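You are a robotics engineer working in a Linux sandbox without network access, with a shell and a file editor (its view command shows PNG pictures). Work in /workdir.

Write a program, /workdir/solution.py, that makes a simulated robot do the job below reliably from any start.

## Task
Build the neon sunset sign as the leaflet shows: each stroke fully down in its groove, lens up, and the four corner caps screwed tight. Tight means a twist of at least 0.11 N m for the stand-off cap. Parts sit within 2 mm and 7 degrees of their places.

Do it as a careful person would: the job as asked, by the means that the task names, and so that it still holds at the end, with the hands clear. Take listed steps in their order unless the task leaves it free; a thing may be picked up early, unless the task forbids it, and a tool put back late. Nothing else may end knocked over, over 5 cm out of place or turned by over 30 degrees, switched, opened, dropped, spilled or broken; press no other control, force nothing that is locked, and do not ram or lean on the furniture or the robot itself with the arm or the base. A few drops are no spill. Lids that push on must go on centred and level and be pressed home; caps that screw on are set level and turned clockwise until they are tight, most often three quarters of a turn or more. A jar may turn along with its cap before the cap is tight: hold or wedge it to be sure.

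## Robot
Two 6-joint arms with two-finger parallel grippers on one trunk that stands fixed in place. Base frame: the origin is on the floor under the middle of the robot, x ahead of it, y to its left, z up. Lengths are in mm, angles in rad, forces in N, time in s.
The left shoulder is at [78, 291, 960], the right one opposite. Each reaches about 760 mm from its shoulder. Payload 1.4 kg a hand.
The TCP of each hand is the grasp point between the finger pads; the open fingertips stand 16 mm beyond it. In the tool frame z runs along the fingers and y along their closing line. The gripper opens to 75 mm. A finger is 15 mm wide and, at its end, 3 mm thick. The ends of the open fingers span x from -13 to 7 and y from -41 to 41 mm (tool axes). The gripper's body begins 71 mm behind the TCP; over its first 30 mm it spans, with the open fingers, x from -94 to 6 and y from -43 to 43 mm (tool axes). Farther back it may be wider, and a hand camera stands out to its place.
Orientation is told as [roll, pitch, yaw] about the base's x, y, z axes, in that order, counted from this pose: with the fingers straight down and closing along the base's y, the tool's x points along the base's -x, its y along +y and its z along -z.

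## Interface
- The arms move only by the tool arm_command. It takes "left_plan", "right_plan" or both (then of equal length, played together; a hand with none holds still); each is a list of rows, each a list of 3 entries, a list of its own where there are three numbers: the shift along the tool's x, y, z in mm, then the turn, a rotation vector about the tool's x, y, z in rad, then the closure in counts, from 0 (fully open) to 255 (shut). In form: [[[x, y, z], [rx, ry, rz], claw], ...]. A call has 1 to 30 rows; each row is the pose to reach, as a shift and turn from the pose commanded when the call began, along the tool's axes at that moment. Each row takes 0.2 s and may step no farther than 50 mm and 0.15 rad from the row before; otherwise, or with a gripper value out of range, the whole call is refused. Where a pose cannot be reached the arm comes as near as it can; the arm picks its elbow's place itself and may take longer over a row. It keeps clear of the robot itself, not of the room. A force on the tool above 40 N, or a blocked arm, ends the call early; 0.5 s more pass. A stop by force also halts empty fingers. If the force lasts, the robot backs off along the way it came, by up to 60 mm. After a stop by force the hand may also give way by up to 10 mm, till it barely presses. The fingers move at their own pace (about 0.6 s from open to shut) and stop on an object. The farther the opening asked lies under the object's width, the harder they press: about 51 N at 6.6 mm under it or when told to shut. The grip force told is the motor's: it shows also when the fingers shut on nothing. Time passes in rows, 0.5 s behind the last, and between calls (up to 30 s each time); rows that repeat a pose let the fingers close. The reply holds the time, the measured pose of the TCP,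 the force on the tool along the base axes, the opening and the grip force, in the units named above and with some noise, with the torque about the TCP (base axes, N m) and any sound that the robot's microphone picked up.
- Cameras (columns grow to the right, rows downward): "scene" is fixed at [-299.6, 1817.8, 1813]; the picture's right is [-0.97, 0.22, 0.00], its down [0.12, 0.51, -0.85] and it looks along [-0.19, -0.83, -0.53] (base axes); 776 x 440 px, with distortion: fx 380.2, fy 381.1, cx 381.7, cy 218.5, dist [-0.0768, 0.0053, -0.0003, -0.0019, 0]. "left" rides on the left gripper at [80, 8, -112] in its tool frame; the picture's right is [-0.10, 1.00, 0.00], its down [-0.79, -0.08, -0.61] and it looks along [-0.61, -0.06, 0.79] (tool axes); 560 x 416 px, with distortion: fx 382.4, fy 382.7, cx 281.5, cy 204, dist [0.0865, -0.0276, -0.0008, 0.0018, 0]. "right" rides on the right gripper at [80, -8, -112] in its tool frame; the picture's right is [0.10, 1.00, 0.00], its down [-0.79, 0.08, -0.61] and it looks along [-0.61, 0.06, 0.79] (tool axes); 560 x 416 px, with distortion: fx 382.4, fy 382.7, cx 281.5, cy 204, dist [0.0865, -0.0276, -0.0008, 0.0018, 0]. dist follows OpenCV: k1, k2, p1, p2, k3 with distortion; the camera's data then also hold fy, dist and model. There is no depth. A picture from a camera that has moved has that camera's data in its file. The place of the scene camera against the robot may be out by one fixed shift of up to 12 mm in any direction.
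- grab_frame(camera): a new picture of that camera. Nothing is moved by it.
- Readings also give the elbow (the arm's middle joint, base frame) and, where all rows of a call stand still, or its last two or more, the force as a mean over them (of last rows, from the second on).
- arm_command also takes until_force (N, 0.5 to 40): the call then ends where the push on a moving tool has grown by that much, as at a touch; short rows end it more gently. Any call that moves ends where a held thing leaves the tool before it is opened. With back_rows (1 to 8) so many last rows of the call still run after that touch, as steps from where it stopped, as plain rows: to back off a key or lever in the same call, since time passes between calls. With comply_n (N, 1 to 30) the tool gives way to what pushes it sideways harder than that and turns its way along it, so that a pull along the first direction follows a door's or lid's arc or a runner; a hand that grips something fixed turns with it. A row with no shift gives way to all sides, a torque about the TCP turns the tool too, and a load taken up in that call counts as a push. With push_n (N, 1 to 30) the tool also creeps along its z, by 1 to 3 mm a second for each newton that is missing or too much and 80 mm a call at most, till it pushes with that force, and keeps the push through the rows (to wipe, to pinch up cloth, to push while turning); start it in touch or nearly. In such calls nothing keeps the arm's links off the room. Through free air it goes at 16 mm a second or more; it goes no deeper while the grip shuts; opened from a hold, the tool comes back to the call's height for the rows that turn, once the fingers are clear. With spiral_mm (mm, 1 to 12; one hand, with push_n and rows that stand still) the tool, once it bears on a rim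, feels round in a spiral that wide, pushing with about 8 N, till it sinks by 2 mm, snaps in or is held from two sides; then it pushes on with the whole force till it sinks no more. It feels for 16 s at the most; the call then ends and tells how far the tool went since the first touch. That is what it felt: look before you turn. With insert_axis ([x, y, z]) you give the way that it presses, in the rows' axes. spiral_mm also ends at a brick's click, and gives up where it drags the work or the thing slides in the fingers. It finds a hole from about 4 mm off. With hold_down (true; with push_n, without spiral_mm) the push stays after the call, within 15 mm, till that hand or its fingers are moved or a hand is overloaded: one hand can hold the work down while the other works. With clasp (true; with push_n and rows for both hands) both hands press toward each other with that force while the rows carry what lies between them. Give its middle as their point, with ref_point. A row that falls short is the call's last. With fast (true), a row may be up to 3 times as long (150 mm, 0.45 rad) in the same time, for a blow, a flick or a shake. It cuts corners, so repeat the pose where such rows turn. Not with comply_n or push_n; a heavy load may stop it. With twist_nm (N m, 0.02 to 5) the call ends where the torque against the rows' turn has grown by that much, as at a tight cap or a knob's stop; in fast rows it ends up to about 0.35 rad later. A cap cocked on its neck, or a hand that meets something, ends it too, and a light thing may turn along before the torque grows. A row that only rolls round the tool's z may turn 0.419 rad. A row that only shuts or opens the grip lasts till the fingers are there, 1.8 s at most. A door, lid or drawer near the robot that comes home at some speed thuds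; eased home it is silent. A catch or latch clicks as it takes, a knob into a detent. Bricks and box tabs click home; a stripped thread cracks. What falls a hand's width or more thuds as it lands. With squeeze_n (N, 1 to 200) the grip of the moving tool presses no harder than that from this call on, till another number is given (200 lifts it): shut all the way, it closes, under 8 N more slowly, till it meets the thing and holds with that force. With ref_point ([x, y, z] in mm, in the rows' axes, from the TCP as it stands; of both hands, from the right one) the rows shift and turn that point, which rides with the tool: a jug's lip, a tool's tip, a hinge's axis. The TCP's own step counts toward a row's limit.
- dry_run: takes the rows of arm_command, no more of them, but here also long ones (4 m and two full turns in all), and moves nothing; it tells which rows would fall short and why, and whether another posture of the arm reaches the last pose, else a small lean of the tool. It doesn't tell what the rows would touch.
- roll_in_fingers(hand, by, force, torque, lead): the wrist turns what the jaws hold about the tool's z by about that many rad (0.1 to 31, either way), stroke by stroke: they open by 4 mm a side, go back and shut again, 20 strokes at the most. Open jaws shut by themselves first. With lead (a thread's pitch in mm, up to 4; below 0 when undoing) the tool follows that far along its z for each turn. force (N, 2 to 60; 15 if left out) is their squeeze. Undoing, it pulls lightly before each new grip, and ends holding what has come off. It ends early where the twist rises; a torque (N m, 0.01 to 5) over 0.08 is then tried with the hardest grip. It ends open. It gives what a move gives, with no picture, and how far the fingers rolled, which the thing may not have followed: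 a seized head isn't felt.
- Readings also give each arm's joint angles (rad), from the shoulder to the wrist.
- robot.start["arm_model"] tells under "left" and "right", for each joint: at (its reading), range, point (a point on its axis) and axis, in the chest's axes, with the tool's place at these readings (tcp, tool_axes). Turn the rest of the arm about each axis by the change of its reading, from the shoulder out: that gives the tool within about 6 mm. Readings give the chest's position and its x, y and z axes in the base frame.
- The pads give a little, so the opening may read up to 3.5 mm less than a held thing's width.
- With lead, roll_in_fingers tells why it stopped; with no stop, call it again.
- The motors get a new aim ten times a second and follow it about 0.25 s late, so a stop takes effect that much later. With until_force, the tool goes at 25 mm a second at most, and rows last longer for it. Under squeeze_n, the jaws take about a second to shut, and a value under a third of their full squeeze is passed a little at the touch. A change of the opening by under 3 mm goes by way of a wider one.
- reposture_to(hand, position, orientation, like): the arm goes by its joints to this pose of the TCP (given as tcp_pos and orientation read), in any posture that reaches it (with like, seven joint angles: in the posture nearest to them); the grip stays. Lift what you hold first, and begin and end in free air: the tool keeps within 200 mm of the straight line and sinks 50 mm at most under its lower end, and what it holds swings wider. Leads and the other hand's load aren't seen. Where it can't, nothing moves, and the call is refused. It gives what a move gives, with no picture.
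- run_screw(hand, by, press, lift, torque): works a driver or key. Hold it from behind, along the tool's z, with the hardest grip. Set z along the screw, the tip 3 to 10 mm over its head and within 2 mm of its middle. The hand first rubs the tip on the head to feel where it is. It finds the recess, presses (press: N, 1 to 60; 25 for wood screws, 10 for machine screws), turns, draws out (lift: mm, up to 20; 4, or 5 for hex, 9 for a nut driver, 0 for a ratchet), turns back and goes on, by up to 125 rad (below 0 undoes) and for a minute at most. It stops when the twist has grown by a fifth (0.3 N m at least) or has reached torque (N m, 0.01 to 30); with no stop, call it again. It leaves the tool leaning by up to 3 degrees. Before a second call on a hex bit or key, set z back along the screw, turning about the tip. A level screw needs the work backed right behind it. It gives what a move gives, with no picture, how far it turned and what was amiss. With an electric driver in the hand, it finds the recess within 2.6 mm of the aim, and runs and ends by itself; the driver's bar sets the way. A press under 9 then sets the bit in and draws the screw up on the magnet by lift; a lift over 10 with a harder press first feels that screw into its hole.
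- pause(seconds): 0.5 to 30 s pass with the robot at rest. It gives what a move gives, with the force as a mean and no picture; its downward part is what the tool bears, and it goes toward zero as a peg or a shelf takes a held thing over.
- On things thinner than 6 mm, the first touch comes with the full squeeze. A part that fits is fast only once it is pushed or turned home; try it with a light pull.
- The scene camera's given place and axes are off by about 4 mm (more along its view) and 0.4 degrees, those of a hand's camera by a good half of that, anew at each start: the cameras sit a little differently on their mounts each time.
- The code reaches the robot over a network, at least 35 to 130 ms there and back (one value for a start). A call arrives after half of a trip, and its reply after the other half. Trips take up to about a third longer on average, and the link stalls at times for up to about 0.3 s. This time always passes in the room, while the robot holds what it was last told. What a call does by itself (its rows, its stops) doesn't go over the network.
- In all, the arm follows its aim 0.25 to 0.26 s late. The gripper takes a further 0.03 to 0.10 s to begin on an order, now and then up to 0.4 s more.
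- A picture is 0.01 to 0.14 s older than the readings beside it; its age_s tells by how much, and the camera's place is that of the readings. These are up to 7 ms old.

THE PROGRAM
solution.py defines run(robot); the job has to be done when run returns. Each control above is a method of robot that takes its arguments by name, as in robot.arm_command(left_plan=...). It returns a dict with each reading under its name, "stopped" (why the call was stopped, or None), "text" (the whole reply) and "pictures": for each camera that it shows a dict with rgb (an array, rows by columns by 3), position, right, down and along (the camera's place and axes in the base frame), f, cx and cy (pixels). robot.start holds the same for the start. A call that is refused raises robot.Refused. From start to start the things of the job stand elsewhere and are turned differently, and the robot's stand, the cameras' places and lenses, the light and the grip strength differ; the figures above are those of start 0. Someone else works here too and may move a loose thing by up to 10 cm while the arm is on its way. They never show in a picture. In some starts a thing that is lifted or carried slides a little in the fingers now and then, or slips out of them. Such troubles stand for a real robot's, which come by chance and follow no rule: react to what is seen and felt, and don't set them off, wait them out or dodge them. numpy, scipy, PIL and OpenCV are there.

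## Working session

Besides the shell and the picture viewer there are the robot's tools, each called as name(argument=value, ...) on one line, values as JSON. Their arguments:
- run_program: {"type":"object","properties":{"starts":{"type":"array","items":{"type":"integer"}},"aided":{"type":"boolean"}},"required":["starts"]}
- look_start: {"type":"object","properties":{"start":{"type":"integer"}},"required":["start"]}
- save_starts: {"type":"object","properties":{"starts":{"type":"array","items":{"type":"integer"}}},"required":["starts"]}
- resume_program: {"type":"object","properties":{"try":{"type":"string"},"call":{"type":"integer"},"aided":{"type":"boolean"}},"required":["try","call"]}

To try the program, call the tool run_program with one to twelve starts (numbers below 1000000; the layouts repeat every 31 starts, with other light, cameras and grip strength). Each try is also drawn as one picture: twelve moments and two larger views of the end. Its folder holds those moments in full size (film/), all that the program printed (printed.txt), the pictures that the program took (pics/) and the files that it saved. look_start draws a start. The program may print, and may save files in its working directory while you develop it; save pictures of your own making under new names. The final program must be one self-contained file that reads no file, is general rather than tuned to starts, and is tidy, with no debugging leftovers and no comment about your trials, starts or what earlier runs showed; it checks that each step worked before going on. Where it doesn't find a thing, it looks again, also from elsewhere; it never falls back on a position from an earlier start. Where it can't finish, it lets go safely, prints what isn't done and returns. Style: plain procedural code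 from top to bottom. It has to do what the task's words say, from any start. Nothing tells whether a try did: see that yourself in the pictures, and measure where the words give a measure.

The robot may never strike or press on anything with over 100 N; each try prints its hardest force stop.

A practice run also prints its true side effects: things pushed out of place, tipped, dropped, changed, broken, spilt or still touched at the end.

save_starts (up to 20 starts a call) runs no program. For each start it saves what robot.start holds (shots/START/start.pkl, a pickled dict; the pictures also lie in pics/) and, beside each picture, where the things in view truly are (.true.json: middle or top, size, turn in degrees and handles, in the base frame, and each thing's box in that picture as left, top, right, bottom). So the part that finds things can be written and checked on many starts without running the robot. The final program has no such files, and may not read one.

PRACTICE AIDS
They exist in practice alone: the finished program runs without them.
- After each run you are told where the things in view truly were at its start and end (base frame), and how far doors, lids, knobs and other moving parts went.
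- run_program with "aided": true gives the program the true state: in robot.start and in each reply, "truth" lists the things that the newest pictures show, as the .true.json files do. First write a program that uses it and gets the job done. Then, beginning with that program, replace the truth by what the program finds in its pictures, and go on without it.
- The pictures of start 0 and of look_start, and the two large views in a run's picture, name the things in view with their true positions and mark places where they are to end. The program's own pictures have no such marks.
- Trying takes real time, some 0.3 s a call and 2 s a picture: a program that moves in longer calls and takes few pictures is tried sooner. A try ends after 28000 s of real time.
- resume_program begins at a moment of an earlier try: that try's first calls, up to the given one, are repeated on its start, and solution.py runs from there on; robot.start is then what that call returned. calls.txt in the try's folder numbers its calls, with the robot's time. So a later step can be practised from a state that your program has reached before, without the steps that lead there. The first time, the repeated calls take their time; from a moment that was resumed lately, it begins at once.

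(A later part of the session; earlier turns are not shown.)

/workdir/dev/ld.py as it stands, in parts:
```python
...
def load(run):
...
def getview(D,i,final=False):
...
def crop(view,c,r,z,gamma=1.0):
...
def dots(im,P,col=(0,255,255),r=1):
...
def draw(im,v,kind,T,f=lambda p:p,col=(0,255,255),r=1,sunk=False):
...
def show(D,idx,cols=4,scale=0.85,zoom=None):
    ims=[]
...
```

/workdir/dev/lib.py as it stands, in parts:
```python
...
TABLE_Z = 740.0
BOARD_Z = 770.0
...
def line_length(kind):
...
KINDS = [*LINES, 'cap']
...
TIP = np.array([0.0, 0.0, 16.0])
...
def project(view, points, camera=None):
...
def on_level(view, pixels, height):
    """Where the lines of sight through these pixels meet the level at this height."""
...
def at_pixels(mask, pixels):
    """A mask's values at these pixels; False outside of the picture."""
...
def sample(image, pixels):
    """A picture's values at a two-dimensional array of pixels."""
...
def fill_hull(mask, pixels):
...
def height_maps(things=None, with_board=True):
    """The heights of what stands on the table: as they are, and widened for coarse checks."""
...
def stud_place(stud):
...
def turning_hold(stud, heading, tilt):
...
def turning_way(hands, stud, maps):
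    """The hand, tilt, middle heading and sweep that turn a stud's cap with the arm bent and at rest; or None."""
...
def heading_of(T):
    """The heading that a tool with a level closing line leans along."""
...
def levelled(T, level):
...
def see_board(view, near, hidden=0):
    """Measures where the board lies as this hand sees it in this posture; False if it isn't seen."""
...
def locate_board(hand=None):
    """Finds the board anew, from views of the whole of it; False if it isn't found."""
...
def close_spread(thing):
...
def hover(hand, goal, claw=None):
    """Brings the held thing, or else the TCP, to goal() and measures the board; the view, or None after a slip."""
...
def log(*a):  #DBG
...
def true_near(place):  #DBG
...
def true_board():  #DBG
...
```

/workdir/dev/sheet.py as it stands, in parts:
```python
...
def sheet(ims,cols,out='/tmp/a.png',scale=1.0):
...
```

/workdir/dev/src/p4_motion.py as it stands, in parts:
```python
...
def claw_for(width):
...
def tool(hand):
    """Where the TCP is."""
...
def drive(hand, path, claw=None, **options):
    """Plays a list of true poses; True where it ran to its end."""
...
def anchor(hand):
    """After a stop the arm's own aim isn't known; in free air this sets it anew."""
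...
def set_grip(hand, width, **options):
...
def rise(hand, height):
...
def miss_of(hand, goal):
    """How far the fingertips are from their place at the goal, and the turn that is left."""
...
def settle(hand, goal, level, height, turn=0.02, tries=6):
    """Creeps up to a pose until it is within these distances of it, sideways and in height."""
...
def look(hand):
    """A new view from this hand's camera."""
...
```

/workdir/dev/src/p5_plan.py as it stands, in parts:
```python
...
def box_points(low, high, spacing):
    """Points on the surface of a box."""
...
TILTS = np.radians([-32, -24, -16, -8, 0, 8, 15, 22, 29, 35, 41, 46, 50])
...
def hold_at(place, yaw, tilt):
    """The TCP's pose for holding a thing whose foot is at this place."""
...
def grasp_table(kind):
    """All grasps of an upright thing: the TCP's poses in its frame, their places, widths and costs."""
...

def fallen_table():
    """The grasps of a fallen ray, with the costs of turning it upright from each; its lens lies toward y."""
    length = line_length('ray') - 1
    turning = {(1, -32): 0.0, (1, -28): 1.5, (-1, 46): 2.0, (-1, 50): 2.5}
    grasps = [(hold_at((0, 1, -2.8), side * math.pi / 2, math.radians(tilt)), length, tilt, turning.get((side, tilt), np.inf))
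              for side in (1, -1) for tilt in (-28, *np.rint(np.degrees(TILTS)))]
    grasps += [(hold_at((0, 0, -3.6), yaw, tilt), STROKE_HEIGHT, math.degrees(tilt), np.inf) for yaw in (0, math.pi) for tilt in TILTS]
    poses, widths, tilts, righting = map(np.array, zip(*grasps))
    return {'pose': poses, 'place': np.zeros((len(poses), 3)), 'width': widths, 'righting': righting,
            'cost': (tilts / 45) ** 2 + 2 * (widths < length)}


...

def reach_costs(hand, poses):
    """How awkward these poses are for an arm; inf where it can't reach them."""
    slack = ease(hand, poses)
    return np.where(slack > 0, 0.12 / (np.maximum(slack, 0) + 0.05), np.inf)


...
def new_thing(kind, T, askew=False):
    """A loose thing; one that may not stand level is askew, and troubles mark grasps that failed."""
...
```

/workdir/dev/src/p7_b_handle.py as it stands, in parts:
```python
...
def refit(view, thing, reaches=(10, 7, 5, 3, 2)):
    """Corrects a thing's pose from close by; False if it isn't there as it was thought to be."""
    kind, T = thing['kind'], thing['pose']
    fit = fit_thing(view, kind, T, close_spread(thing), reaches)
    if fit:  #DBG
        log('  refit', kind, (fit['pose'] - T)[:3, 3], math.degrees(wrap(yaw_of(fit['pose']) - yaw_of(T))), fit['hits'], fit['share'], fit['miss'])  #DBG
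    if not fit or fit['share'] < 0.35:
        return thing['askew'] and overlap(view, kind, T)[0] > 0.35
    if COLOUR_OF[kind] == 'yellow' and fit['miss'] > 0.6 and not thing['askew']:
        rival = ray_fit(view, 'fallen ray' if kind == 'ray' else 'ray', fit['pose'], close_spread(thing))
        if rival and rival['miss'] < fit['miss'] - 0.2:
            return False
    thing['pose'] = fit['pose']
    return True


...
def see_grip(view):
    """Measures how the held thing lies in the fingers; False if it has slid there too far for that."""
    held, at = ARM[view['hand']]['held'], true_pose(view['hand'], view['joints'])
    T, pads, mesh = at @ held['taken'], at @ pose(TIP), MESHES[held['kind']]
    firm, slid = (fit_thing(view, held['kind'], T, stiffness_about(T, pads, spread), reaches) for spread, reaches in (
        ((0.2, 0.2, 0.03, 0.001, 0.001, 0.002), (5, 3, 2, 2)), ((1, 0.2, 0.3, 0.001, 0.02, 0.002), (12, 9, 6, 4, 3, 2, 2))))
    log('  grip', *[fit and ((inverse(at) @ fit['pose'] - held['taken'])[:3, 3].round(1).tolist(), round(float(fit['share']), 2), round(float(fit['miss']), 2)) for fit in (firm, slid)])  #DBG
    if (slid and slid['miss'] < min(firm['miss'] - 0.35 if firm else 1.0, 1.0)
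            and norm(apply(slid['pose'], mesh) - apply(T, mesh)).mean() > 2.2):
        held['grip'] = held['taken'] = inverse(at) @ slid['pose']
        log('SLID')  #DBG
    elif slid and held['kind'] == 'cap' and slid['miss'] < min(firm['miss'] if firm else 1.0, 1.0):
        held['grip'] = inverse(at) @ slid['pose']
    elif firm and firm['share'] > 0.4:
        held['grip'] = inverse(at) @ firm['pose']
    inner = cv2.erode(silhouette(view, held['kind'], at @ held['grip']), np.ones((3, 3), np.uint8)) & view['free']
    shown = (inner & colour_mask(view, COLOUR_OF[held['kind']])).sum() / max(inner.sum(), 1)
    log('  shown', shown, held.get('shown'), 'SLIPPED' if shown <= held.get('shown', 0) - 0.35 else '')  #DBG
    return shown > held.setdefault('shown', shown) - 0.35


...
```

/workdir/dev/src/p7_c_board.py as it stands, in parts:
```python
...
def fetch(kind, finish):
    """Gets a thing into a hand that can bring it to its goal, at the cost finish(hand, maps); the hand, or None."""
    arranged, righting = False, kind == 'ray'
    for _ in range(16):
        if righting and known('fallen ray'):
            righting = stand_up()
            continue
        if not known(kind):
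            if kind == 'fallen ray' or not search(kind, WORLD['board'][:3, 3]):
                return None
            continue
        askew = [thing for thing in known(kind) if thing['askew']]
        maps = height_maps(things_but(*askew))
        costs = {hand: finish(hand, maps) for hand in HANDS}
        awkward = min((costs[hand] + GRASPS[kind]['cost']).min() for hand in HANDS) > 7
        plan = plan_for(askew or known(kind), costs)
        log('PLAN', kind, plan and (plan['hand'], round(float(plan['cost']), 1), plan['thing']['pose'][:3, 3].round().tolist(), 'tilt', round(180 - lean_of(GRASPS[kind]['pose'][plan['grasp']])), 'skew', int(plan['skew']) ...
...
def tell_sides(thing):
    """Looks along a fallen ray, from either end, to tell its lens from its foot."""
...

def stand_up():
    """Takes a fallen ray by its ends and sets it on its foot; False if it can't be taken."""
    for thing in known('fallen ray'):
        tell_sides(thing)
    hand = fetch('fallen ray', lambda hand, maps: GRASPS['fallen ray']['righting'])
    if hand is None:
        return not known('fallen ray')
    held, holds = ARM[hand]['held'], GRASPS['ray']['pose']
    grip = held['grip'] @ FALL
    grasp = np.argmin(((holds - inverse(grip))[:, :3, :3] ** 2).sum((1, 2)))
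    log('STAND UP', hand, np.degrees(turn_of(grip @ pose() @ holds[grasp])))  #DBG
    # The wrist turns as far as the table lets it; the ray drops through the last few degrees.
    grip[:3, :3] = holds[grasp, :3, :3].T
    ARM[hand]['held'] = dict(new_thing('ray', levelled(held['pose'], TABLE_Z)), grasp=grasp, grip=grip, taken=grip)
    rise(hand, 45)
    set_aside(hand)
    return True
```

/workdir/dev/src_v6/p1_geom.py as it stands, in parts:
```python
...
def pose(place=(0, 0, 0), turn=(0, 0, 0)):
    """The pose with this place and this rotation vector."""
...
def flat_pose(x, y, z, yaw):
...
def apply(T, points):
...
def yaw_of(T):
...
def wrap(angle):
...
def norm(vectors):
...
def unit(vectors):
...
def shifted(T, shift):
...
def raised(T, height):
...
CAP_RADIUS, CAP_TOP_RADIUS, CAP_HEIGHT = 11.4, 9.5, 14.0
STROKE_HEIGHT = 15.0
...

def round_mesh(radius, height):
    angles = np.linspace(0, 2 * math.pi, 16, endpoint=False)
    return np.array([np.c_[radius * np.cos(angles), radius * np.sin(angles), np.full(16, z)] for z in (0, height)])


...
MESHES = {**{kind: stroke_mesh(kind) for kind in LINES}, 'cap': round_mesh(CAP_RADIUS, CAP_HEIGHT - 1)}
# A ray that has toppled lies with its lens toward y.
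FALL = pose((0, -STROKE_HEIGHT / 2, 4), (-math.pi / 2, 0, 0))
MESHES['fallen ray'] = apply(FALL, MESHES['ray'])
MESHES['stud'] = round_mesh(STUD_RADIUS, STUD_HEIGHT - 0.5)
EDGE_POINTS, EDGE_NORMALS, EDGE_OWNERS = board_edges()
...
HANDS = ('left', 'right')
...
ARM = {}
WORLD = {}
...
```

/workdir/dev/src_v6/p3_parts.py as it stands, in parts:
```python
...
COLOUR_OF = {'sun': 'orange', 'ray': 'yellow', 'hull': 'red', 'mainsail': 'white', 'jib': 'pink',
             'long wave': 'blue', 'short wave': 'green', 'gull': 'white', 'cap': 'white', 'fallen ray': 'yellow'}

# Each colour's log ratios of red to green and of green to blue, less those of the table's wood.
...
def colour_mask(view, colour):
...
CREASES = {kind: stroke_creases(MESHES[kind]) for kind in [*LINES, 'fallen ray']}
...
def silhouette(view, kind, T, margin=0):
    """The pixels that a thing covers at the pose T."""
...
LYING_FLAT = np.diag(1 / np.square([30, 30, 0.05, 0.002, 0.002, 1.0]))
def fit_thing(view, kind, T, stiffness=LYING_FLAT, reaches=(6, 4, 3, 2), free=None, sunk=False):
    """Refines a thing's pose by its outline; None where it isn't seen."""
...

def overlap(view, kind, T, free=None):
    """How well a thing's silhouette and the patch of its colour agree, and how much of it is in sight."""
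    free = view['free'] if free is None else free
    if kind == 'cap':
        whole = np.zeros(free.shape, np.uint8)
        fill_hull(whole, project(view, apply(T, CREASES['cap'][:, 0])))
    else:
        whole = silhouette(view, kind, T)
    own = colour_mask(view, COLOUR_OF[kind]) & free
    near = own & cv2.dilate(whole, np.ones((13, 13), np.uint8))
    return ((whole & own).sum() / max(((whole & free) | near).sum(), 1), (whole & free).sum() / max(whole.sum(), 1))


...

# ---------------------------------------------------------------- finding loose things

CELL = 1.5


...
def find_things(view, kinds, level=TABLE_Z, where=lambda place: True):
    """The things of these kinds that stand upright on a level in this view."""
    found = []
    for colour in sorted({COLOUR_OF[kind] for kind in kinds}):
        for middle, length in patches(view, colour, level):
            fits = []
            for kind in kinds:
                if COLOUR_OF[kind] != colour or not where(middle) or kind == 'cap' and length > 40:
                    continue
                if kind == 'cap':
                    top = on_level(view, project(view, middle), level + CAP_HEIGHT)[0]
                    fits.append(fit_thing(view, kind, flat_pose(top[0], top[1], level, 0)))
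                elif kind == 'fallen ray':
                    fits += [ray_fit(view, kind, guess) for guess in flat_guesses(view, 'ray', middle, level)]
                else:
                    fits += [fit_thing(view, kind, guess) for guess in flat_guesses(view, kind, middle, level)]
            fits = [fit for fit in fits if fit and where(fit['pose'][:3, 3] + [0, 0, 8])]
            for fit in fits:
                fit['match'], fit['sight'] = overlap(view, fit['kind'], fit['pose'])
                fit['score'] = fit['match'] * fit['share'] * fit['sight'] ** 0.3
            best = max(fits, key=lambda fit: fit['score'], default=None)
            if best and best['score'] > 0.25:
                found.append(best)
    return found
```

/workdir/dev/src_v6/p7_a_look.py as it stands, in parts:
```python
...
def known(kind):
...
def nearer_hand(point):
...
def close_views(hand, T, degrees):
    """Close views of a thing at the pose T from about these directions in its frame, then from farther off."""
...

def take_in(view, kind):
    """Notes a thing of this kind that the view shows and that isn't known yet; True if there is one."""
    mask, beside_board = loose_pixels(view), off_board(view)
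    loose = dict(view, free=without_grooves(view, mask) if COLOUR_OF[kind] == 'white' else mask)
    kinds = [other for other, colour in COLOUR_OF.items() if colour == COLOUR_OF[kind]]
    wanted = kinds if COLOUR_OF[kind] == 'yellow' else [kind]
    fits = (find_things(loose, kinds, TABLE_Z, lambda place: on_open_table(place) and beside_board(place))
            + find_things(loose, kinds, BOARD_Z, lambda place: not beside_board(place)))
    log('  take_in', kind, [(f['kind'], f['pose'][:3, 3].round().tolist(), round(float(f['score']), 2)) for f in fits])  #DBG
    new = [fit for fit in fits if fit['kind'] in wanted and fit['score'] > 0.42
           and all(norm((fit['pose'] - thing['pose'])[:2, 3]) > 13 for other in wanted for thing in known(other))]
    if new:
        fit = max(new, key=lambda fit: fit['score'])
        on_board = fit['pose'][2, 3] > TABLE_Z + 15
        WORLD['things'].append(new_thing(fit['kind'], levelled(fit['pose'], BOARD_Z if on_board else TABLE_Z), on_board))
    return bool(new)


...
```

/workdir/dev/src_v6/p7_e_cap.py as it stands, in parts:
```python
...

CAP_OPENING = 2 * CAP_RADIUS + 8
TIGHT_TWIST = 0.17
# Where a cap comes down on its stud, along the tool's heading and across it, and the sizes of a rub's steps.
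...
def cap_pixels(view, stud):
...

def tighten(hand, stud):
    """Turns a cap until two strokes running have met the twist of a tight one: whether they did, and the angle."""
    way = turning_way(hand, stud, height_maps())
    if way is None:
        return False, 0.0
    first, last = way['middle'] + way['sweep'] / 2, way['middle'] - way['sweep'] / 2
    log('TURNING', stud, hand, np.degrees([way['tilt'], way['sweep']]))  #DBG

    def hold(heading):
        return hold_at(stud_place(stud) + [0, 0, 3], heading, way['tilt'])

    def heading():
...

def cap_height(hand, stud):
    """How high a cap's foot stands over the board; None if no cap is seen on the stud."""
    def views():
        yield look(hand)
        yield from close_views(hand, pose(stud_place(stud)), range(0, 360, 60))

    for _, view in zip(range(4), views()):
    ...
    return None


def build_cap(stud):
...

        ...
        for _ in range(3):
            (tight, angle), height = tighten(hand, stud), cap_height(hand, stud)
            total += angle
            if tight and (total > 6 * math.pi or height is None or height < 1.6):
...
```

```bash
cd /workdir/dev; python3 - <<'E'
def sub(f,a,b):
    s=open(f).read(); assert s.count(a)==1,(f,a,s.count(a)); open(f,'w').write(s.replace(a,b))
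f='src/p7_e_cap.py'
s=open(f).read()
a=s.index('def tighten('); b=s.index('def cap_height(')
s=s[:a]+'''def see_cap(view, stud, height):
    """Shifts the board's place so that a stud's cap is where it shows; False if it doesn't show."""
    T = pose(stud_place(stud) + [0, 0, height])
    for aside in ((0, 0, 0), (9, 0, 0), (-9, 0, 0), (0, 9, 0), (0, -9, 0)):
        fit = fit_thing(view, 'cap', shifted(T, aside), LYING_FLAT, (12, 8, 5, 3, 2))
        if fit and fit['share'] > 0.5:
            log('  cap', (fit['pose'] - T)[:3, 3], fit['share'], true_near(stud_place(stud)), true_board())  #DBG
            WORLD['board'] = shifted(WORLD['board'], (fit['pose'] - T)[:3, 3] * [1, 1, 0])
            return True
    return False


def tighten(stud, way):
    """Turns a cap until two strokes running have met the twist of a tight one: whether they did, and the angle."""
    hand, first, last = way['hand'], way['middle'] + way['sweep'] / 2, way['middle'] - way['sweep'] / 2
    log('TURNING', stud, hand, np.degrees([way['tilt'], way['sweep']]), way['cost'])  #DBG

    def hold(heading):
        return turning_hold(stud, heading, way['tilt'])

    def heading():
        return way['middle'] + wrap(heading_of(tool(hand)) - way['middle'])

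    def arc_to(end, step):
        return [hold(angle) for angle in np.linspace(heading(), end, math.ceil(abs(end - heading()) / step) + 2)[1:]]

    total, stops, misses, place = 0.0, 0, 0, stud_place(stud)
    view = hover(hand, lambda: raised(hold(first), 27), claw_for(CAP_OPENING + 4))
    while stops < 2 and total < 12 * math.pi and misses < 6:
        if view and not see_cap(view, stud, 4 - min(total / 5, 5)):
            see_board(view, stud_place(stud), cap_pixels(view, stud))
        anchor(hand)
        settle(hand, hold(first), 2.5, 2.2, 0.1, 3)
        set_grip(hand, 0, squeeze_n=35)
        start, gripped = heading(), ARM[hand]['width'] > 2 * CAP_RADIUS - 5
        ran = gripped and drive(hand, arc_to(last, 0.13), twist_nm=TIGHT_TWIST)
        angle, gripped = start - heading(), ARM[hand]['width'] > 2 * CAP_RADIUS - 5
        met, strayed = gripped and 'torque' in ARM[hand]['stop'], norm(miss_of(hand, hold(heading()))[0]) > 5
        log('TURN', ran, math.degrees(angle), math.degrees(total), miss_of(hand, hold(heading()))[0], ARM[hand]['width'], WORLD['reply'][hand + '_grasp_force'])  #DBG
        total, stops = total + max(angle, 0.2), 0 if not met else stops + 1 if angle < 0.6 else 1
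        set_grip(hand, CAP_OPENING)
        if not (met or ran and gripped):
            misses += 1
            rise(hand, 25)
            view = hover(hand, lambda: raised(hold(first), 27))
        elif stops < 2:
            drive(hand, arc_to(first, 0.28), fast=True)
            view = look(hand) if met or strayed or not view else None
    rise(hand, 38)
    if norm(stud_place(stud) - place) > 8:
        locate_board(hand)
    return stops == 2, total


'''+s[b:]
open(f,'w').write(s)
sub(f,"CAP_OPENING = 2 * CAP_RADIUS + 8\n","")
sub(f,"        way = turning_way(hand, stud, height_maps())\n        if not (way and","        way = turning_way([hand], stud, height_maps())\n        if not (way and")
sub(f,'''            (tight, angle), height = tighten(hand, stud), cap_height(hand, stud)
''','''            way = turning_way(HANDS, stud, height_maps()) or way
            (tight, angle), height = tighten(stud, way), cap_height(way['hand'], stud)
''')

f='src/p1_geom.py'
sub(f,'''def round_mesh(radius, height):
    angles = np.linspace(0, 2 * math.pi, 16, endpoint=False)
    return np.array([np.c_[radius * np.cos(angles), radius * np.sin(angles), np.full(16, z)] for z in (0, height)])
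''','''def round_mesh(radius, height, count=16):
    angles = np.linspace(0, 2 * math.pi, count, endpoint=False)
    return np.array([np.c_[radius * np.cos(angles), radius * np.sin(angles), np.full(count, z)] for z in (0, height)])
''')
sub(f,'''# A ray that has toppled lies with its lens toward y.
FALL = pose((0, -STROKE_HEIGHT / 2, 4), (-math.pi / 2, 0, 0))
MESHES['fallen ray'] = apply(FALL, MESHES['ray'])
''','''# A ray or a cap that has toppled lies with its top toward y.
FALLS = {'ray': pose((0, -STROKE_HEIGHT / 2, 4), (-math.pi / 2, 0, 0)),
         'cap': pose((0, -CAP_HEIGHT / 2, CAP_RADIUS), (-math.pi / 2, 0, 0))}
MESHES.update({'fallen ' + kind: apply(fall, MESHES[kind]) for kind, fall in FALLS.items()})
''')
f='src/p3_parts.py'
sub(f,"""'gull': 'white', 'cap': 'white', 'fallen ray': 'yellow'}""","""'gull': 'white', 'cap': 'white',
             'fallen ray': 'yellow', 'fallen cap': 'white'}""")
sub(f,'''def overlap(view, kind, T, free=None):
    """How well a thing's silhouette and the patch of its colour agree, and how much of it is in sight."""
    free = view['free'] if free is None else free
    if kind == 'cap':
        whole = np.zeros(free.shape, np.uint8)
        fill_hull(whole, project(view, apply(T, CREASES['cap'][:, 0])))
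    else:
        whole = silhouette(view, kind, T)
''','''KNURL = apply(FALLS['cap'], round_mesh(CAP_RADIUS, CAP_HEIGHT - 1, 48))


def shining(view, kind, T):
    """The pixels in which a polished cap mirrors the room and not the table."""
    mask = np.zeros(view['free'].shape, np.uint8)
    if kind == 'cap':
        fill_hull(mask, project(view, apply(T, CREASES['cap'][:, 0])))
        return mask
    rings, sight = apply(T, KNURL), unit(T[:3, 3] - view['camera'][:3, 3])
    normals, pixels = unit(rings[0] - rings[0].mean(0)), project(view, rings)
    for k in np.nonzero((normals @ sight < 0) & (sight[2] - 2 * (normals @ sight) * normals[:, 2] > 0.1))[0]:
        fill_hull(mask, pixels[:, [k - 1, k, (k + 1) % len(normals)]].reshape(-1, 2))
    return mask


def overlap(view, kind, T):
    """How well a thing's silhouette and the patch of its colour agree, and how much of it is in sight."""
    free, whole = view['free'], (shining if kind.endswith('cap') else silhouette)(view, kind, T)
''')
sub(f,'''

# ---------------------------------------------------------------- finding loose things
''','''

def lying_cap_fit(view, T):
    """The best fit of a cap that lies on its side near the pose T, and is turned by less than a right angle; or None."""
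    white = cv2.morphologyEx(colour_mask(view, 'white') & view['free'], cv2.MORPH_OPEN, np.ones((3, 3), np.uint8))
    count, labels, stats, middles = cv2.connectedComponentsWithStats(white)
    places = on_level(view, middles[1:], T[2, 3] + 1.8 * CAP_RADIUS) if count > 1 else np.zeros((0, 3))
    near = [k for k, place in enumerate(places) if norm(place[:2] - T[:2, 3]) < 24]
    if not near:
        return None
    place, fits = places[max(near, key=lambda k: stats[k + 1, cv2.CC_STAT_AREA])], []
    for yaw in yaw_of(T) + np.radians(np.arange(-87, 88, 6)):
        guess = flat_pose(*place[:2], T[2, 3], yaw)
        shown = np.argwhere(shining(view, 'fallen cap', guess))[:, ::-1]
        if len(shown):
            guess = shifted(guess, place - on_level(view, shown.mean(0), place[2])[0])
            fits.append({'kind': 'fallen cap', 'pose': guess, 'share': overlap(view, 'fallen cap', guess)[0]})
    return max(fits, key=lambda fit: fit['share'], default=None)


# ---------------------------------------------------------------- finding loose things
''')
sub(f,"or kind == 'cap' and length > 40:","or kind.endswith('cap') and length > 40:")
sub(f,'''                elif kind == 'fallen ray':
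''','''                elif kind == 'fallen cap':
                    top = on_level(view, project(view, middle), level + 1.8 * CAP_RADIUS)[0]
                    fits.append(lying_cap_fit(view, flat_pose(top[0], top[1], level, 0)))
                elif kind == 'fallen ray':
''')
E
./mk.sh; grep -n "overlap(" src/*.py | grep -v "def " | cut -c1-170
cat > t.py <<'E'
from ld import *
D=load('025_start44')
ims=[]
for i in (203,208,211,223,224,229,246,249,250,251,252,257):
    v=getview(D,i)
    caps=[t for t in WORLD['things'] if t['kind']=='cap']
    T=caps[-1]['pose'] if caps else pose((590,-63,740))
    c=project(v,T[:3,3]+[0,0,8])
    im,f=crop(v,c,(60,45),3.2)
    fit=lying_cap_fit(v,T)
    if fit:
        dots(im,f(project(v,apply(fit['pose'],KNURL))))
        for m,col in((shining(v,'fallen cap',fit['pose']),(0,0,255)),(colour_mask(v,'white'),(255,0,0))):
            for cn in cv2.findContours(m,cv2.RETR_LIST,cv2.CHAIN_APPROX_NONE)[0]: cv2.polylines(im,[np.int32(f(cn[:,0]))],True,col,1)
        print(i,fit['pose'][:3,3].round(1),round(math.degrees(yaw_of(fit['pose']))),round(fit['share'],2),[(x['kind'],round(x['score'],2)) for k in('cap','fallen cap') for x in find_things(v,[k],where=lambda p:norm(p[:2]-T[:2,3])<30)])
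    cv2.putText(im,'v%d'%i,(5,20),0,0.7,(0,255,255),2); ims.append(im)
sheet(ims,4,scale=1)
E
python3 t.py
```

```text
src/p3_parts.py:195:            fits.append({'kind': 'fallen cap', 'pose': guess, 'share': overlap(view, 'fallen cap', guess)[0]})
src/p3_parts.py:261:                fit['match'], fit['sight'] = overlap(view, fit['kind'], fit['pose'])
src/p7_b_handle.py:30:        return thing['askew'] and overlap(view, kind, T)[0] > 0.35
src/p7_d_stroke.py:151:                if overlap(view, GROOVES[groove][0], seat)[1] > 0.9 and norm((seat - view['camera'])[:3, 3]) < 270:
203 [610.1 -51.6 740. ] 37 0.75 [('cap', np.float64(0.59)), ('fallen cap', np.float64(0.55))]
208 [584.  -63.4 740. ] -69 0.76 [('cap', np.float64(0.29)), ('fallen cap', np.float64(0.58))]
211 [583.8 -63.  740. ] -57 0.83 [('cap', np.float64(0.36)), ('fallen cap', np.float64(0.69))]
223 [584.4 -64.3 740. ] -75 0.71 [('cap', np.float64(0.41)), ('fallen cap', np.float64(0.51))]
224 [582.7 -63.6 739.9] -75 0.72 [('cap', np.float64(0.49)), ('fallen cap', np.float64(0.52))]
229 [376.7 101.9 740. ] -69 0.83 [('fallen cap', np.float64(0.69))]
246 [377.2 102.9 740. ] -67 0.84 [('cap', np.float64(0.31)), ('fallen cap', np.float64(0.68))]
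249 [376.8 102.3 740. ] -63 0.82 [('cap', np.float64(0.32)), ('fallen cap', np.float64(0.67))]
250 [375.8 102.7 740.1] -75 0.82 [('fallen cap', np.float64(0.67))]
251 [382.  102.  740.3] -21 0.8 [('cap', np.float64(0.31)), ('fallen cap', np.float64(0.64))]
252 [382.6 102.5 740.4] -21 0.82 [('cap', np.float64(0.33)), ('fallen cap', np.float64(0.68))]
257 [456.1 209.8 740. ] -27 0.76 [('cap', np.float64(0.39)), ('fallen cap', np.float64(0.58))]
```

View /tmp/a.png

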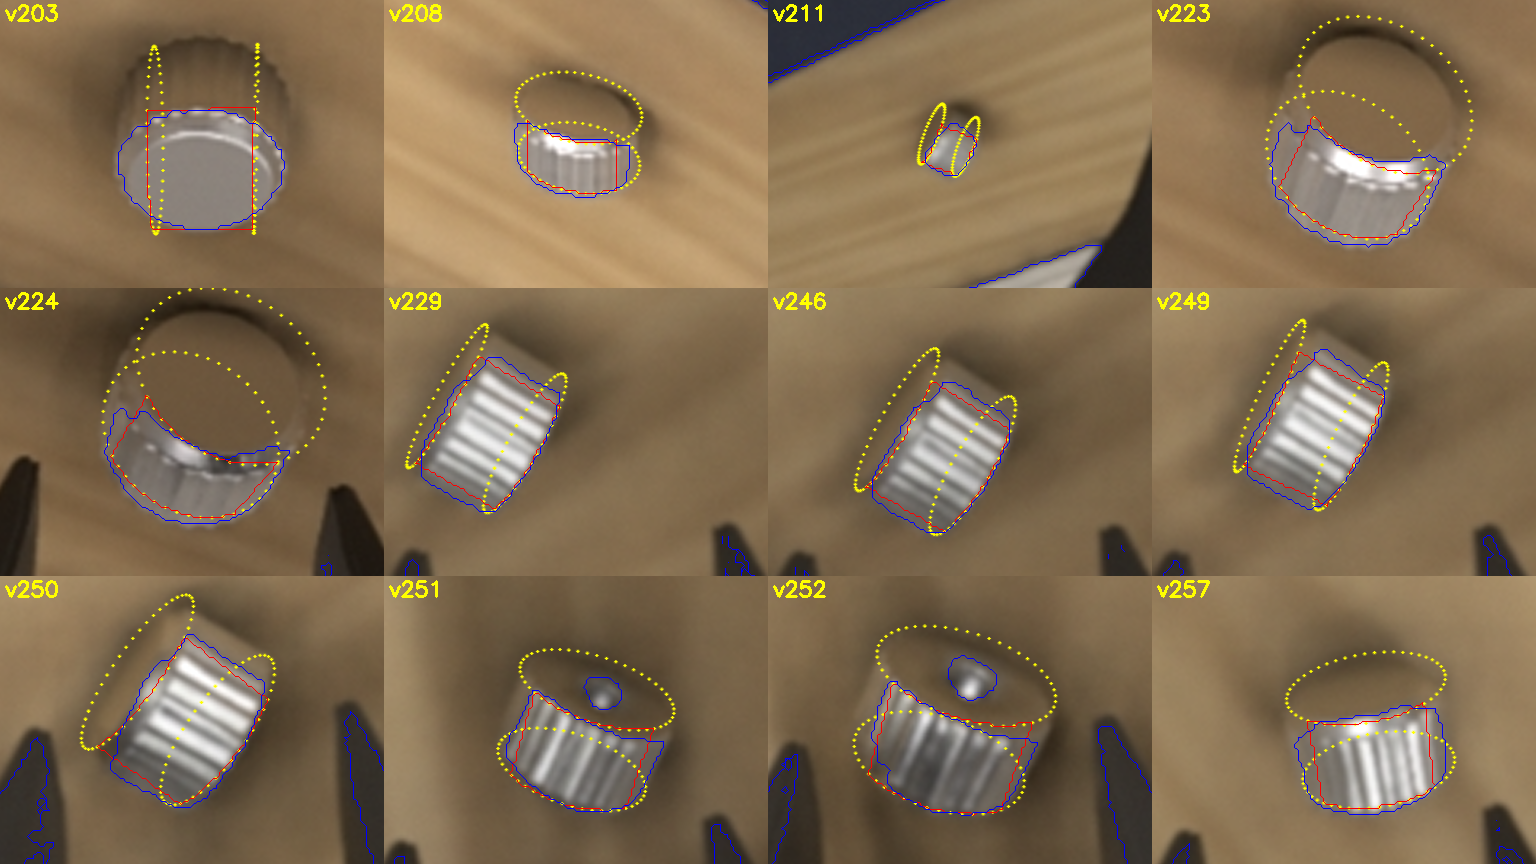

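```bash
cd /workdir/dev; sed -i 's/KNURL = apply(FALLS\[.cap.\], round_mesh(CAP_RADIUS, CAP_HEIGHT - 1, 48))/KNURL = apply(FALLS['"'"'cap'"'"'], round_mesh(CAP_RADIUS, CAP_HEIGHT, 48))/; s/normals\[:, 2\] > 0.1))/normals[:, 2] > -0.12))/' src/p3_parts.py; ./mk.sh
cat > t.py <<'E'
from ld import *
import glob
lib.log=lambda *a:None
R=[]
for r in sorted(glob.glob('/workdir/runs/025_*')):
    D=load(r.split('/')[-1]); L=open(r+'/log.txt').read().split('\n')
    for l in L:
        m=re.match(r'\[\d+ c\d+ v(\d+)\]   refit cap (\[.*?\])',l)
        if not m: continue
        i=int(m[1]); v=getview(D,i)
        caps=[t for t in WORLD['things'] if t['kind']=='cap']
        tip=apply(tool(v['hand']),TIP)
        T=shifted(min(caps,key=lambda t:norm(t['pose'][:3,3]-tip))['pose'],eval(m[2]))
        up=fit_thing(v,'cap',T,close_spread({'askew':False,'kind':'cap'})); ly=lying_cap_fit(v,T)
        R.append((r[-2:],i,r[-2:]=='44' and i>205,up['share'] if up else 0,up['miss'] if up else 2,overlap(v,'cap',up['pose'])[0] if up else 0,ly['share'] if ly else 0))
for x in sorted([x for x in R if not x[2]],key=lambda x:x[3])[:12]: print(x[:3],np.round(x[3:],2))
A=np.array([x[3:] for x in R if not x[2]]); print(len(A),np.percentile(A,[0,10,50,90,100],axis=0).round(2))
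for x in R:
    if x[2]: print(x[:3],np.round(x[3:],2))
E
python3 t.py
```

```text
('43', 358, False) [0.42 0.98 0.83 0.83]
('57', 289, False) [0.42 0.97 0.83 0.85]
('59', 211, False) [0.42 0.97 0.84 0.82]
('36', 178, False) [0.45 0.91 0.86 0.81]
('47', 48, False) [0.45 1.01 0.78 0.81]
('49', 176, False) [0.5  0.93 0.83 0.81]
('33', 281, False) [0.52 0.88 0.86 0.79]
('36', 188, False) [0.52 0.9  0.81 0.79]
('57', 41, False) [0.52 0.91 0.78 0.8 ]
('46', 48, False) [0.55 0.78 0.78 0.79]
('46', 207, False) [0.55 0.88 0.81 0.82]
('47', 40, False) [0.55 0.87 0.76 0.82]
136 [[0.42 0.15 0.58 0.6 ]
 [0.56 0.21 0.73 0.74]
 [0.95 0.34 0.79 0.78]
 [1.   0.83 0.84 0.81]
 [1.   1.01 0.91 0.86]]
('44', 223, True) [0.62 0.81 0.75 0.84]
('44', 224, True) [0.68 0.78 0.73 0.82]
('44', 229, True) [0.12 1.35 0.23 0.87]
('44', 246, True) [0.25 1.17 0.58 0.86]
('44', 249, True) [0.42 1.   0.69 0.87]
('44', 250, True) [0.38 1.07 0.7  0.89]
('44', 251, True) [0.48 0.97 0.65 0.79]
('44', 252, True) [0.5  0.91 0.69 0.81]
('44', 257, True) [0.45 1.02 0.74 0.86]
('44', 258, True) [0.35 1.12 0.81 0.87]
```

```bash
cd /workdir/dev; cat > t.py <<'E'
from ld import *
import glob
lib.log=lambda *a:None
R=[];ims=[]
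def rough(v,T):
    P=CREASES['cap'][:,0]
    disc=np.array([P*[s,s,1] for s in (0.15,0.3,0.45,0.6,0.72)])
    sh=sample(v['smooth'],project(v,apply(T,disc))).sum(2)
    return sh.std()/sh.mean()
for r in sorted(glob.glob('/workdir/runs/025_*')):
    D=load(r.split('/')[-1]); L=open(r+'/log.txt').read().split('\n')
    for l in L:
        m=re.match(r'\[\d+ c\d+ v(\d+)\]   refit cap (\[.*?\])',l)
        if not m: continue
        i=int(m[1]); v=getview(D,i)
        caps=[t for t in WORLD['things'] if t['kind']=='cap']
        tip=apply(tool(v['hand']),TIP)
        T=shifted(min(caps,key=lambda t:norm(t['pose'][:3,3]-tip))['pose'],eval(m[2]))
        up=fit_thing(v,'cap',T,close_spread({'askew':False,'kind':'cap'}))
        R.append((r[-2:],i,r[-2:]=='44' and i>205,up['share'],rough(v,up['pose'])))
        if not R[-1][2]:
            im,f=crop(v,project(v,T[:3,3]+[0,0,8]),(50,42),2.5); draw(im,v,'cap',up['pose'],f); cv2.putText(im,'%s v%d %.2f %.2f'%(r[-2:],i,*R[-1][3:]),(3,16),0,0.55,(0,255,255),1); ims.append((R[-1],im))
for x in sorted([x for x in R if not x[2]],key=lambda x:-x[4])[:8]: print(x[:3],np.round(x[3:],3))
A=np.array([x[3:] for x in R if not x[2]]); print(len(A),np.percentile(A,[0,10,50,90,100],axis=0).round(3))
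for x in R:
    if x[2]: print(x[:3],np.round(x[3:],3))
sheet([im for _,im in sorted(ims,key=lambda e:-e[0][4])[:6]]+[im for _,im in sorted(ims,key=lambda e:e[0][3])[:6]],6,scale=1)
E
python3 t.py
```

```text
('50', 238, False) [0.825 0.261]
('45', 161, False) [1.    0.249]
('36', 178, False) [0.45  0.238]
('43', 51, False) [0.8   0.232]
('36', 187, False) [0.75 0.2 ]
('57', 40, False) [0.85  0.199]
('43', 358, False) [0.425 0.198]
('49', 149, False) [0.925 0.198]
136 [[0.425 0.001]
 [0.562 0.008]
 [0.95  0.045]
 [1.    0.166]
 [1.    0.261]]
('44', 223, True) [0.625 0.181]
('44', 224, True) [0.675 0.11 ]
('44', 229, True) [0.125 0.328]
('44', 246, True) [0.25 0.24]
('44', 249, True) [0.425 0.229]
('44', 250, True) [0.375 0.307]
('44', 251, True) [0.475 0.25 ]
('44', 252, True) [0.5   0.238]
('44', 257, True) [0.45  0.223]
('44', 258, True) [0.35  0.315]
```

View /tmp/a.png

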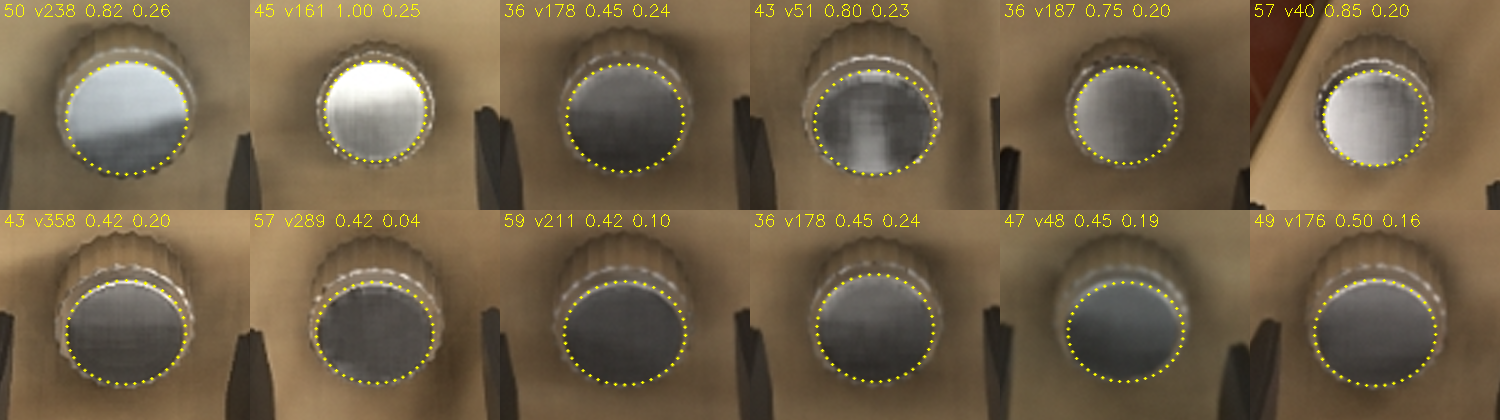

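```bash
cd /workdir/dev; cat > t.py <<'E'
from ld import *
import glob
lib.log=lambda *a:None
R=[]
def fine(v,T):
    run=np.arange(-16,17)/2
    x,y=np.meshgrid(run,run)
    sh=np.log(sample(v['smooth'],project(v,apply(T,np.dstack([x,y,x*0+14])))).sum(2))
    d=sh-cv2.GaussianBlur(sh,(0,0),2.0)
    return np.abs(d)[np.hypot(x,y)<6.5].mean()
def roundness(v,T):
    white = cv2.morphologyEx(colour_mask(v, 'white') & v['free'], cv2.MORPH_OPEN, np.ones((3, 3), np.uint8))
    count, labels, stats, middles = cv2.connectedComponentsWithStats(white)
    places = on_level(v, middles[1:], T[2, 3] + 14)
    near = [k for k, place in enumerate(places) if norm(place[:2] - T[:2, 3]) < 24]
    k=max(near, key=lambda k: stats[k + 1, cv2.CC_STAT_AREA])+1
    P=on_level(v,np.argwhere(labels==k)[:,::-1],T[2,3]+14)[:,:2]; P-=P.mean(0)
    e=np.sqrt(np.linalg.eigvalsh(np.cov(P.T)))*2
    return e[0],e[1],(norm(P)<np.sqrt(e.prod())).mean()
for r in sorted(glob.glob('/workdir/runs/025_*')):
    D=load(r.split('/')[-1]); L=open(r+'/log.txt').read().split('\n')
    for l in L:
        m=re.match(r'\[\d+ c\d+ v(\d+)\]   refit cap (\[.*?\])',l)
        if not m: continue
        i=int(m[1]); v=getview(D,i)
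        caps=[t for t in WORLD['things'] if t['kind']=='cap']
        tip=apply(tool(v['hand']),TIP)
        T=shifted(min(caps,key=lambda t:norm(t['pose'][:3,3]-tip))['pose'],eval(m[2]))
        up=fit_thing(v,'cap',T,close_spread({'askew':False,'kind':'cap'}))
        R.append((r[-2:],i,r[-2:]=='44' and i>205,up['share'],fine(v,up['pose']),*roundness(v,T)))
    if r[-2:]=='44':
        for i in (208,211):
            v=getview(D,i); T=pose((584,-63,740)); up=fit_thing(v,'cap',pose((590,-63,740)))
            R.append(('44',i,True,up['share'],fine(v,up['pose']),*roundness(v,T)))
for k,sg in((4,-1),(7,1)):
  for x in sorted([x for x in R if not x[2]],key=lambda x:sg*x[k])[:5]: print(x[:3],np.round(x[3:],3))
A=np.array([x[3:] for x in R if not x[2]]); print(len(A),np.percentile(A,[0,10,50,90,100],axis=0).round(3))
for x in R:
    if x[2]: print(x[:3],np.round(x[3:],3))
E
python3 t.py
```

```text
('49', 186, False) [ 0.55   0.055  9.246 11.517  0.913]
('49', 185, False) [ 0.65   0.054  9.929 11.512  0.949]
('42', 250, False) [ 0.875  0.037 10.281 11.32   0.954]
('43', 51, False) [ 0.8    0.034  9.591 11.401  0.934]
('50', 44, False) [ 0.675  0.022 10.066 11.687  0.948]
('45', 205, False) [ 1.     0.001  8.436 11.236  0.903]
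('36', 152, False) [ 0.925  0.003 10.513 13.994  0.907]
('49', 186, False) [ 0.55   0.055  9.246 11.517  0.913]
('45', 204, False) [ 1.     0.002  9.112 11.641  0.915]
('57', 289, False) [ 0.425  0.012  9.137 11.456  0.916]
136 [[ 0.425  0.001  8.436 10.041  0.903]
 [ 0.562  0.002  9.606 11.01   0.937]
 [ 0.95   0.005 10.103 11.37   0.955]
 [ 1.     0.013 10.647 11.911  0.969]
 [ 1.     0.055 10.998 13.994  0.982]]
('44', 223, True) [ 0.625  0.026  9.912 12.408  0.909]
('44', 224, True) [ 0.675  0.032 10.26  13.494  0.887]
('44', 229, True) [ 0.125  0.039  8.254 12.416  0.862]
('44', 246, True) [ 0.25   0.081  8.274 12.367  0.863]
('44', 249, True) [ 0.425  0.079  8.251 12.28   0.866]
('44', 250, True) [ 0.375  0.105  8.254 12.428  0.868]
('44', 251, True) [ 0.475  0.076  7.853 11.91   0.862]
('44', 252, True) [ 0.5    0.087  7.697 11.421  0.868]
('44', 257, True) [ 0.45   0.074  8.773 11.611  0.907]
('44', 258, True) [ 0.35   0.088  8.755 10.279  0.929]
('44', 208, True) [ 0.625  0.029  8.936 12.606  0.892]
('44', 211, True) [ 0.525  0.009  8.157 15.032  0.807]
```

```bash
cd /workdir/dev; python3 - <<'E'
def sub(f,a,b):
    s=open(f).read(); assert s.count(a)==1,(f,a,s.count(a)); open(f,'w').write(s.replace(a,b))
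f='src/p3_parts.py'
s=open(f).read()
a=s.index('def lying_cap_fit('); b=s.index('# ---------------------------------------------------------------- finding loose things')
s=s[:a]+'''def shine_near(view, T, height):
    """The points, at this height over the pose T, of the largest grey patch near it; or None."""
    grey = cv2.morphologyEx(colour_mask(view, 'white') & view['free'], cv2.MORPH_OPEN, np.ones((3, 3), np.uint8))
    count, labels = cv2.connectedComponents(grey)
    patches = [on_level(view, np.argwhere(labels == label)[:, ::-1], T[2, 3] + height) for label in range(1, count)]
    return max((points for points in patches if norm(points.mean(0)[:2] - T[:2, 3]) < 24), key=len, default=None)


def roundness(points):
    """The share of a patch's points that lie within a circle of its size."""
    flat = points[:, :2] - points[:, :2].mean(0)
    return (norm(flat) < 2 * np.linalg.det(np.cov(flat.T)) ** 0.25).mean()


def lying_cap_fit(view, T):
    """The best fit of a cap that lies on its side near the pose T, turned from it by under a right angle; or None."""
    points, fits = shine_near(view, T, 1.8 * CAP_RADIUS), []
    for yaw in yaw_of(T) + np.radians(np.arange(-87, 88, 6)) if points is not None else ():
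        guess = flat_pose(*points.mean(0)[:2], T[2, 3], yaw)
        shown = np.argwhere(shining(view, 'fallen cap', guess))[:, ::-1]
        if len(shown):
            guess = shifted(guess, points.mean(0) - on_level(view, shown, points[0, 2]).mean(0))
            fits.append({'kind': 'fallen cap', 'pose': guess, 'share': overlap(view, 'fallen cap', guess)[0]})
    return max((fit for fit in fits if fit['share'] > 0.5), key=lambda fit: fit['share'], default=None)


'''+s[b:]
s=s.replace("    patches = [on_level(view, np.argwhere(labels == label)","    found = [on_level(view, np.argwhere(labels == label)").replace("for points in patches if","for points in found if")
open(f,'w').write(s)

f='src/p7_a_look.py'
sub(f,'''def take_in(view, kind):''','''def inspect_cap(thing):
    """Looks at a cap from several sides, and tells it as it stands, or as it lies with its hole at one end."""
    upright, lying, rounds, for_flip = thing['pose'], thing['pose'], [], 0.0
    middle = box_points((-4, 0, CAP_RADIUS - 4), (4, 0, CAP_RADIUS + 4), 0.5)
    for _, view in zip(range(4), close_views(nearer_hand(lying[:3, 3]), lying, range(0, 360, 90))):
        points, fit = shine_near(view, upright, CAP_HEIGHT), lying_cap_fit(view, lying)
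        if points is not None and fit:
            upright, lying = pose((*points.mean(0)[:2], upright[2, 3])), fit['pose']
            rounds.append(roundness(points))
            facing = unit((view['camera'] - lying)[:3, 3]) @ lying[:3, 1]
            face = project(view, apply(lying, middle + [0, np.sign(facing) * CAP_HEIGHT / 2, 0]))
            for_flip += facing * (abs(facing) > 0.35) * (min(at_pixels(colour_mask(view, 'white'), face).mean(), 0.3) - 0.12)
            log('  inspect', rounds[-1], fit['share'], facing, at_pixels(colour_mask(view, 'white'), face).mean(), lying[:3, 3], math.degrees(yaw_of(lying)), true_near(lying[:3, 3]))  #DBG
        if len(rounds) == 2 and min(rounds) > 0.935:
            break
    if rounds and np.mean(rounds) < 0.913:
        return new_thing('fallen cap', lying @ flat_pose(0, 0, 0, math.pi * (for_flip > 0)), thing['askew'])
    return new_thing('cap', upright, thing['askew'])


def take_in(view, kind):''')
sub(f,"    wanted = kinds if COLOUR_OF[kind] == 'yellow' else [kind]\n","    wanted = [other for other in kinds if other.split()[-1] == kind.split()[-1]]\n")
sub(f,'''        WORLD['things'].append(new_thing(fit['kind'], levelled(fit['pose'], BOARD_Z if on_board else TABLE_Z), on_board))
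''','''        thing = new_thing(fit['kind'], levelled(fit['pose'], BOARD_Z if on_board else TABLE_Z), on_board)
        WORLD['things'].append(inspect_cap(thing) if 'cap' in wanted else thing)
''')
f='src/p7_b_handle.py'
sub(f,'''    kind, T = thing['kind'], thing['pose']
    fit = fit_thing(view, kind, T, close_spread(thing), reaches)
    if fit:  #DBG
        log('  refit', kind, (fit['pose'] - T)[:3, 3], math.degrees(wrap(yaw_of(fit['pose']) - yaw_of(T))), fit['hits'], fit['share'], fit['miss'])  #DBG
''','''    kind, T = thing['kind'], thing['pose']
    fit = lying_cap_fit(view, T) if kind == 'fallen cap' else fit_thing(view, kind, T, close_spread(thing), reaches)
    if fit:  #DBG
        log('  refit', kind, (fit['pose'] - T)[:3, 3], math.degrees(wrap(yaw_of(fit['pose']) - yaw_of(T))), fit.get('hits'), fit['share'], fit.get('miss'))  #DBG
''')
sub(f,'''    T, pads, mesh = at @ held['taken'], at @ pose(TIP), MESHES[held['kind']]
''','''    if held['kind'] not in CREASES:
        return True
    T, pads, mesh = at @ held['taken'], at @ pose(TIP), MESHES[held['kind']]
''')
f='src/p5_plan.py'
s=open(f).read()
a=s.index('def fallen_table('); b=s.index('def reach_costs(')
s=s[:a]+'''def fallen_table(width, length, place, height):
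    """The grasps of a fallen thing, across its width or from foot to top, with the costs of turning it upright from each."""
    turning = {(1, -32): 0.0, (1, -28): 1.5, (-1, 46): 2.0, (-1, 50): 2.5}
    grasps = [(hold_at(place, side * math.pi / 2, math.radians(tilt)), width, tilt, turning.get((side, tilt), np.inf))
              for side in (1, -1) for tilt in (-28, *np.rint(np.degrees(TILTS)))]
    grasps += [(hold_at((0, 0, height), yaw, tilt), length, math.degrees(tilt), np.inf) for yaw in (0, math.pi) for tilt in TILTS]
    poses, widths, tilts, righting = map(np.array, zip(*grasps))
    return {'pose': poses, 'place': np.zeros((len(poses), 3)), 'width': widths, 'righting': righting,
            'cost': (tilts / 45) ** 2 + 2 * (widths < width)}


GRASPS = {**{kind: grasp_table(kind) for kind in KINDS},
          'fallen ray': fallen_table(line_length('ray') - 1, STROKE_HEIGHT, (0, 1, -2.8), -3.6),
          'fallen cap': fallen_table(2 * CAP_RADIUS, CAP_HEIGHT, (0, 1, -0.8), 1.5)}


'''+s[b:]
open(f,'w').write(s)
f='src/p7_c_board.py'
sub(f,'''    arranged, righting = False, kind == 'ray'
    for _ in range(16):
        if righting and known('fallen ray'):
            righting = stand_up()
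            continue
        if not known(kind):
            if kind == 'fallen ray' or not''','''    arranged, righting = False, kind in FALLS
    for _ in range(16):
        if righting and known('fallen ' + kind):
            righting = stand_up(kind)
            continue
        if not known(kind):
            if kind not in KINDS or not''')
sub(f,'''def stand_up():
    """Takes a fallen ray by its ends and sets it on its foot; False if it can't be taken."""
    for thing in known('fallen ray'):
        tell_sides(thing)
    hand = fetch('fallen ray', lambda hand, maps: GRASPS['fallen ray']['righting'])
    if hand is None:
        return not known('fallen ray')
    held, holds = ARM[hand]['held'], GRASPS['ray']['pose']
    grip = held['grip'] @ FALL
''','''def stand_up(kind):
    """Takes a fallen ray or cap across its width and sets it on its foot; False if it can't be taken."""
    fallen = 'fallen ' + kind
    for thing in known(fallen) if kind == 'ray' else ():
        tell_sides(thing)
    hand = fetch(fallen, lambda hand, maps: GRASPS[fallen]['righting'])
    if hand is None:
        return not known(fallen)
    held, holds = ARM[hand]['held'], GRASPS[kind]['pose']
    grip = held['grip'] @ FALLS[kind]
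''')
sub(f,"the ray drops through the last","the thing drops through the last")
sub(f,"dict(new_thing('ray', levelled(held['pose'], TABLE_Z))","dict(new_thing(kind, levelled(held['pose'], TABLE_Z))")
E
grep -n "FALL\b\|== 'cap'\|'fallen ray'" src/p*.py | cut -c1-190; ls src; cat src/x_*.py 2>/dev/null | head -5; ls *.py
```

```text
src/p3_parts.py:6:             'fallen ray': 'yellow', 'fallen cap': 'white'}
src/p3_parts.py:74:CREASES = {kind: stroke_creases(MESHES[kind]) for kind in [*LINES, 'fallen ray']}
src/p3_parts.py:110:    if kind == 'cap':
src/p3_parts.py:156:    if kind == 'cap':
src/p3_parts.py:257:                if kind == 'cap':
src/p3_parts.py:263:                elif kind == 'fallen ray':
src/p5_plan.py:220:    if kind == 'cap':
src/p5_plan.py:249:          'fallen ray': fallen_table(line_length('ray') - 1, STROKE_HEIGHT, (0, 1, -2.8), -3.6),
src/p5_plan.py:414:    yaws = [0] if kind == 'cap' else np.radians(np.arange(0, 360, 20))
src/p5_plan.py:416:    outline = MESHES[kind][0] if kind == 'cap' else MESHES[kind][:, [1, 5, 9]].reshape(-1, 3)
src/p6_survey.py:118:                view, middle = fit['view'], apply(fit['pose'], [0, 0, CAP_HEIGHT if fit['kind'] == 'cap' else 8])
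src/p7_b_handle.py:20:    return np.diag(1 / np.square([30, 30, 1.5 if thing['askew'] else 0.7, 0.003, 0.003, 0.001 if thing['kind'] == 'cap' else 1.0]))
src/p7_b_handle.py:32:        rival = ray_fit(view, 'fallen ray' if kind == 'ray' else 'ray', fit['pose'], close_spread(thing))
src/p7_b_handle.py:72:    elif slid and held['kind'] == 'cap' and slid['miss'] < min(firm['miss'] if firm else 1.0, 1.0):
src/p7_c_board.py:161:        fits = [ray_fit(view, 'fallen ray', thing['pose'] @ T, close_spread(thing), (0,)) for T in (np.eye(4), flip)]
dbg.py
p1_geom.py
p2_board.py
p3_parts.py
p4_motion.py
p5_plan.py
p6_survey.py
p7_a_look.py
p7_b_handle.py
p7_c_board.py
p7_d_stroke.py
p7_e_cap.py
p8_main.py
ba.py
base0.py
board0.py
bview.py
cam0.py
cov.py
d_main.py
fake.py
fitb.py
full.py
gerr.py
ins.py
kerr.py
kin0.py
ld.py
lib.py
lib_old.py
moved.py
mp.py
oracle.py
reach.py
rel.py
s_main.py
sheet.py
t.py
t1.py
t10.py
t11.py
t12.py
t13.py
t14.py
t15.py
t16.py
t17.py
t18.py
t19.py
t2.py
t20.py
t21.py
t22.py
t23.py
t24.py
t3.py
t4.py
t5.py
t6.py
t7.py
t8.py
t9.py
tr.py
undef.py
upd.py
x_first.py
x_ins.py
x_ins2.py
x_main.py
x_ring.py
x_servo.py
x_survey.py
```

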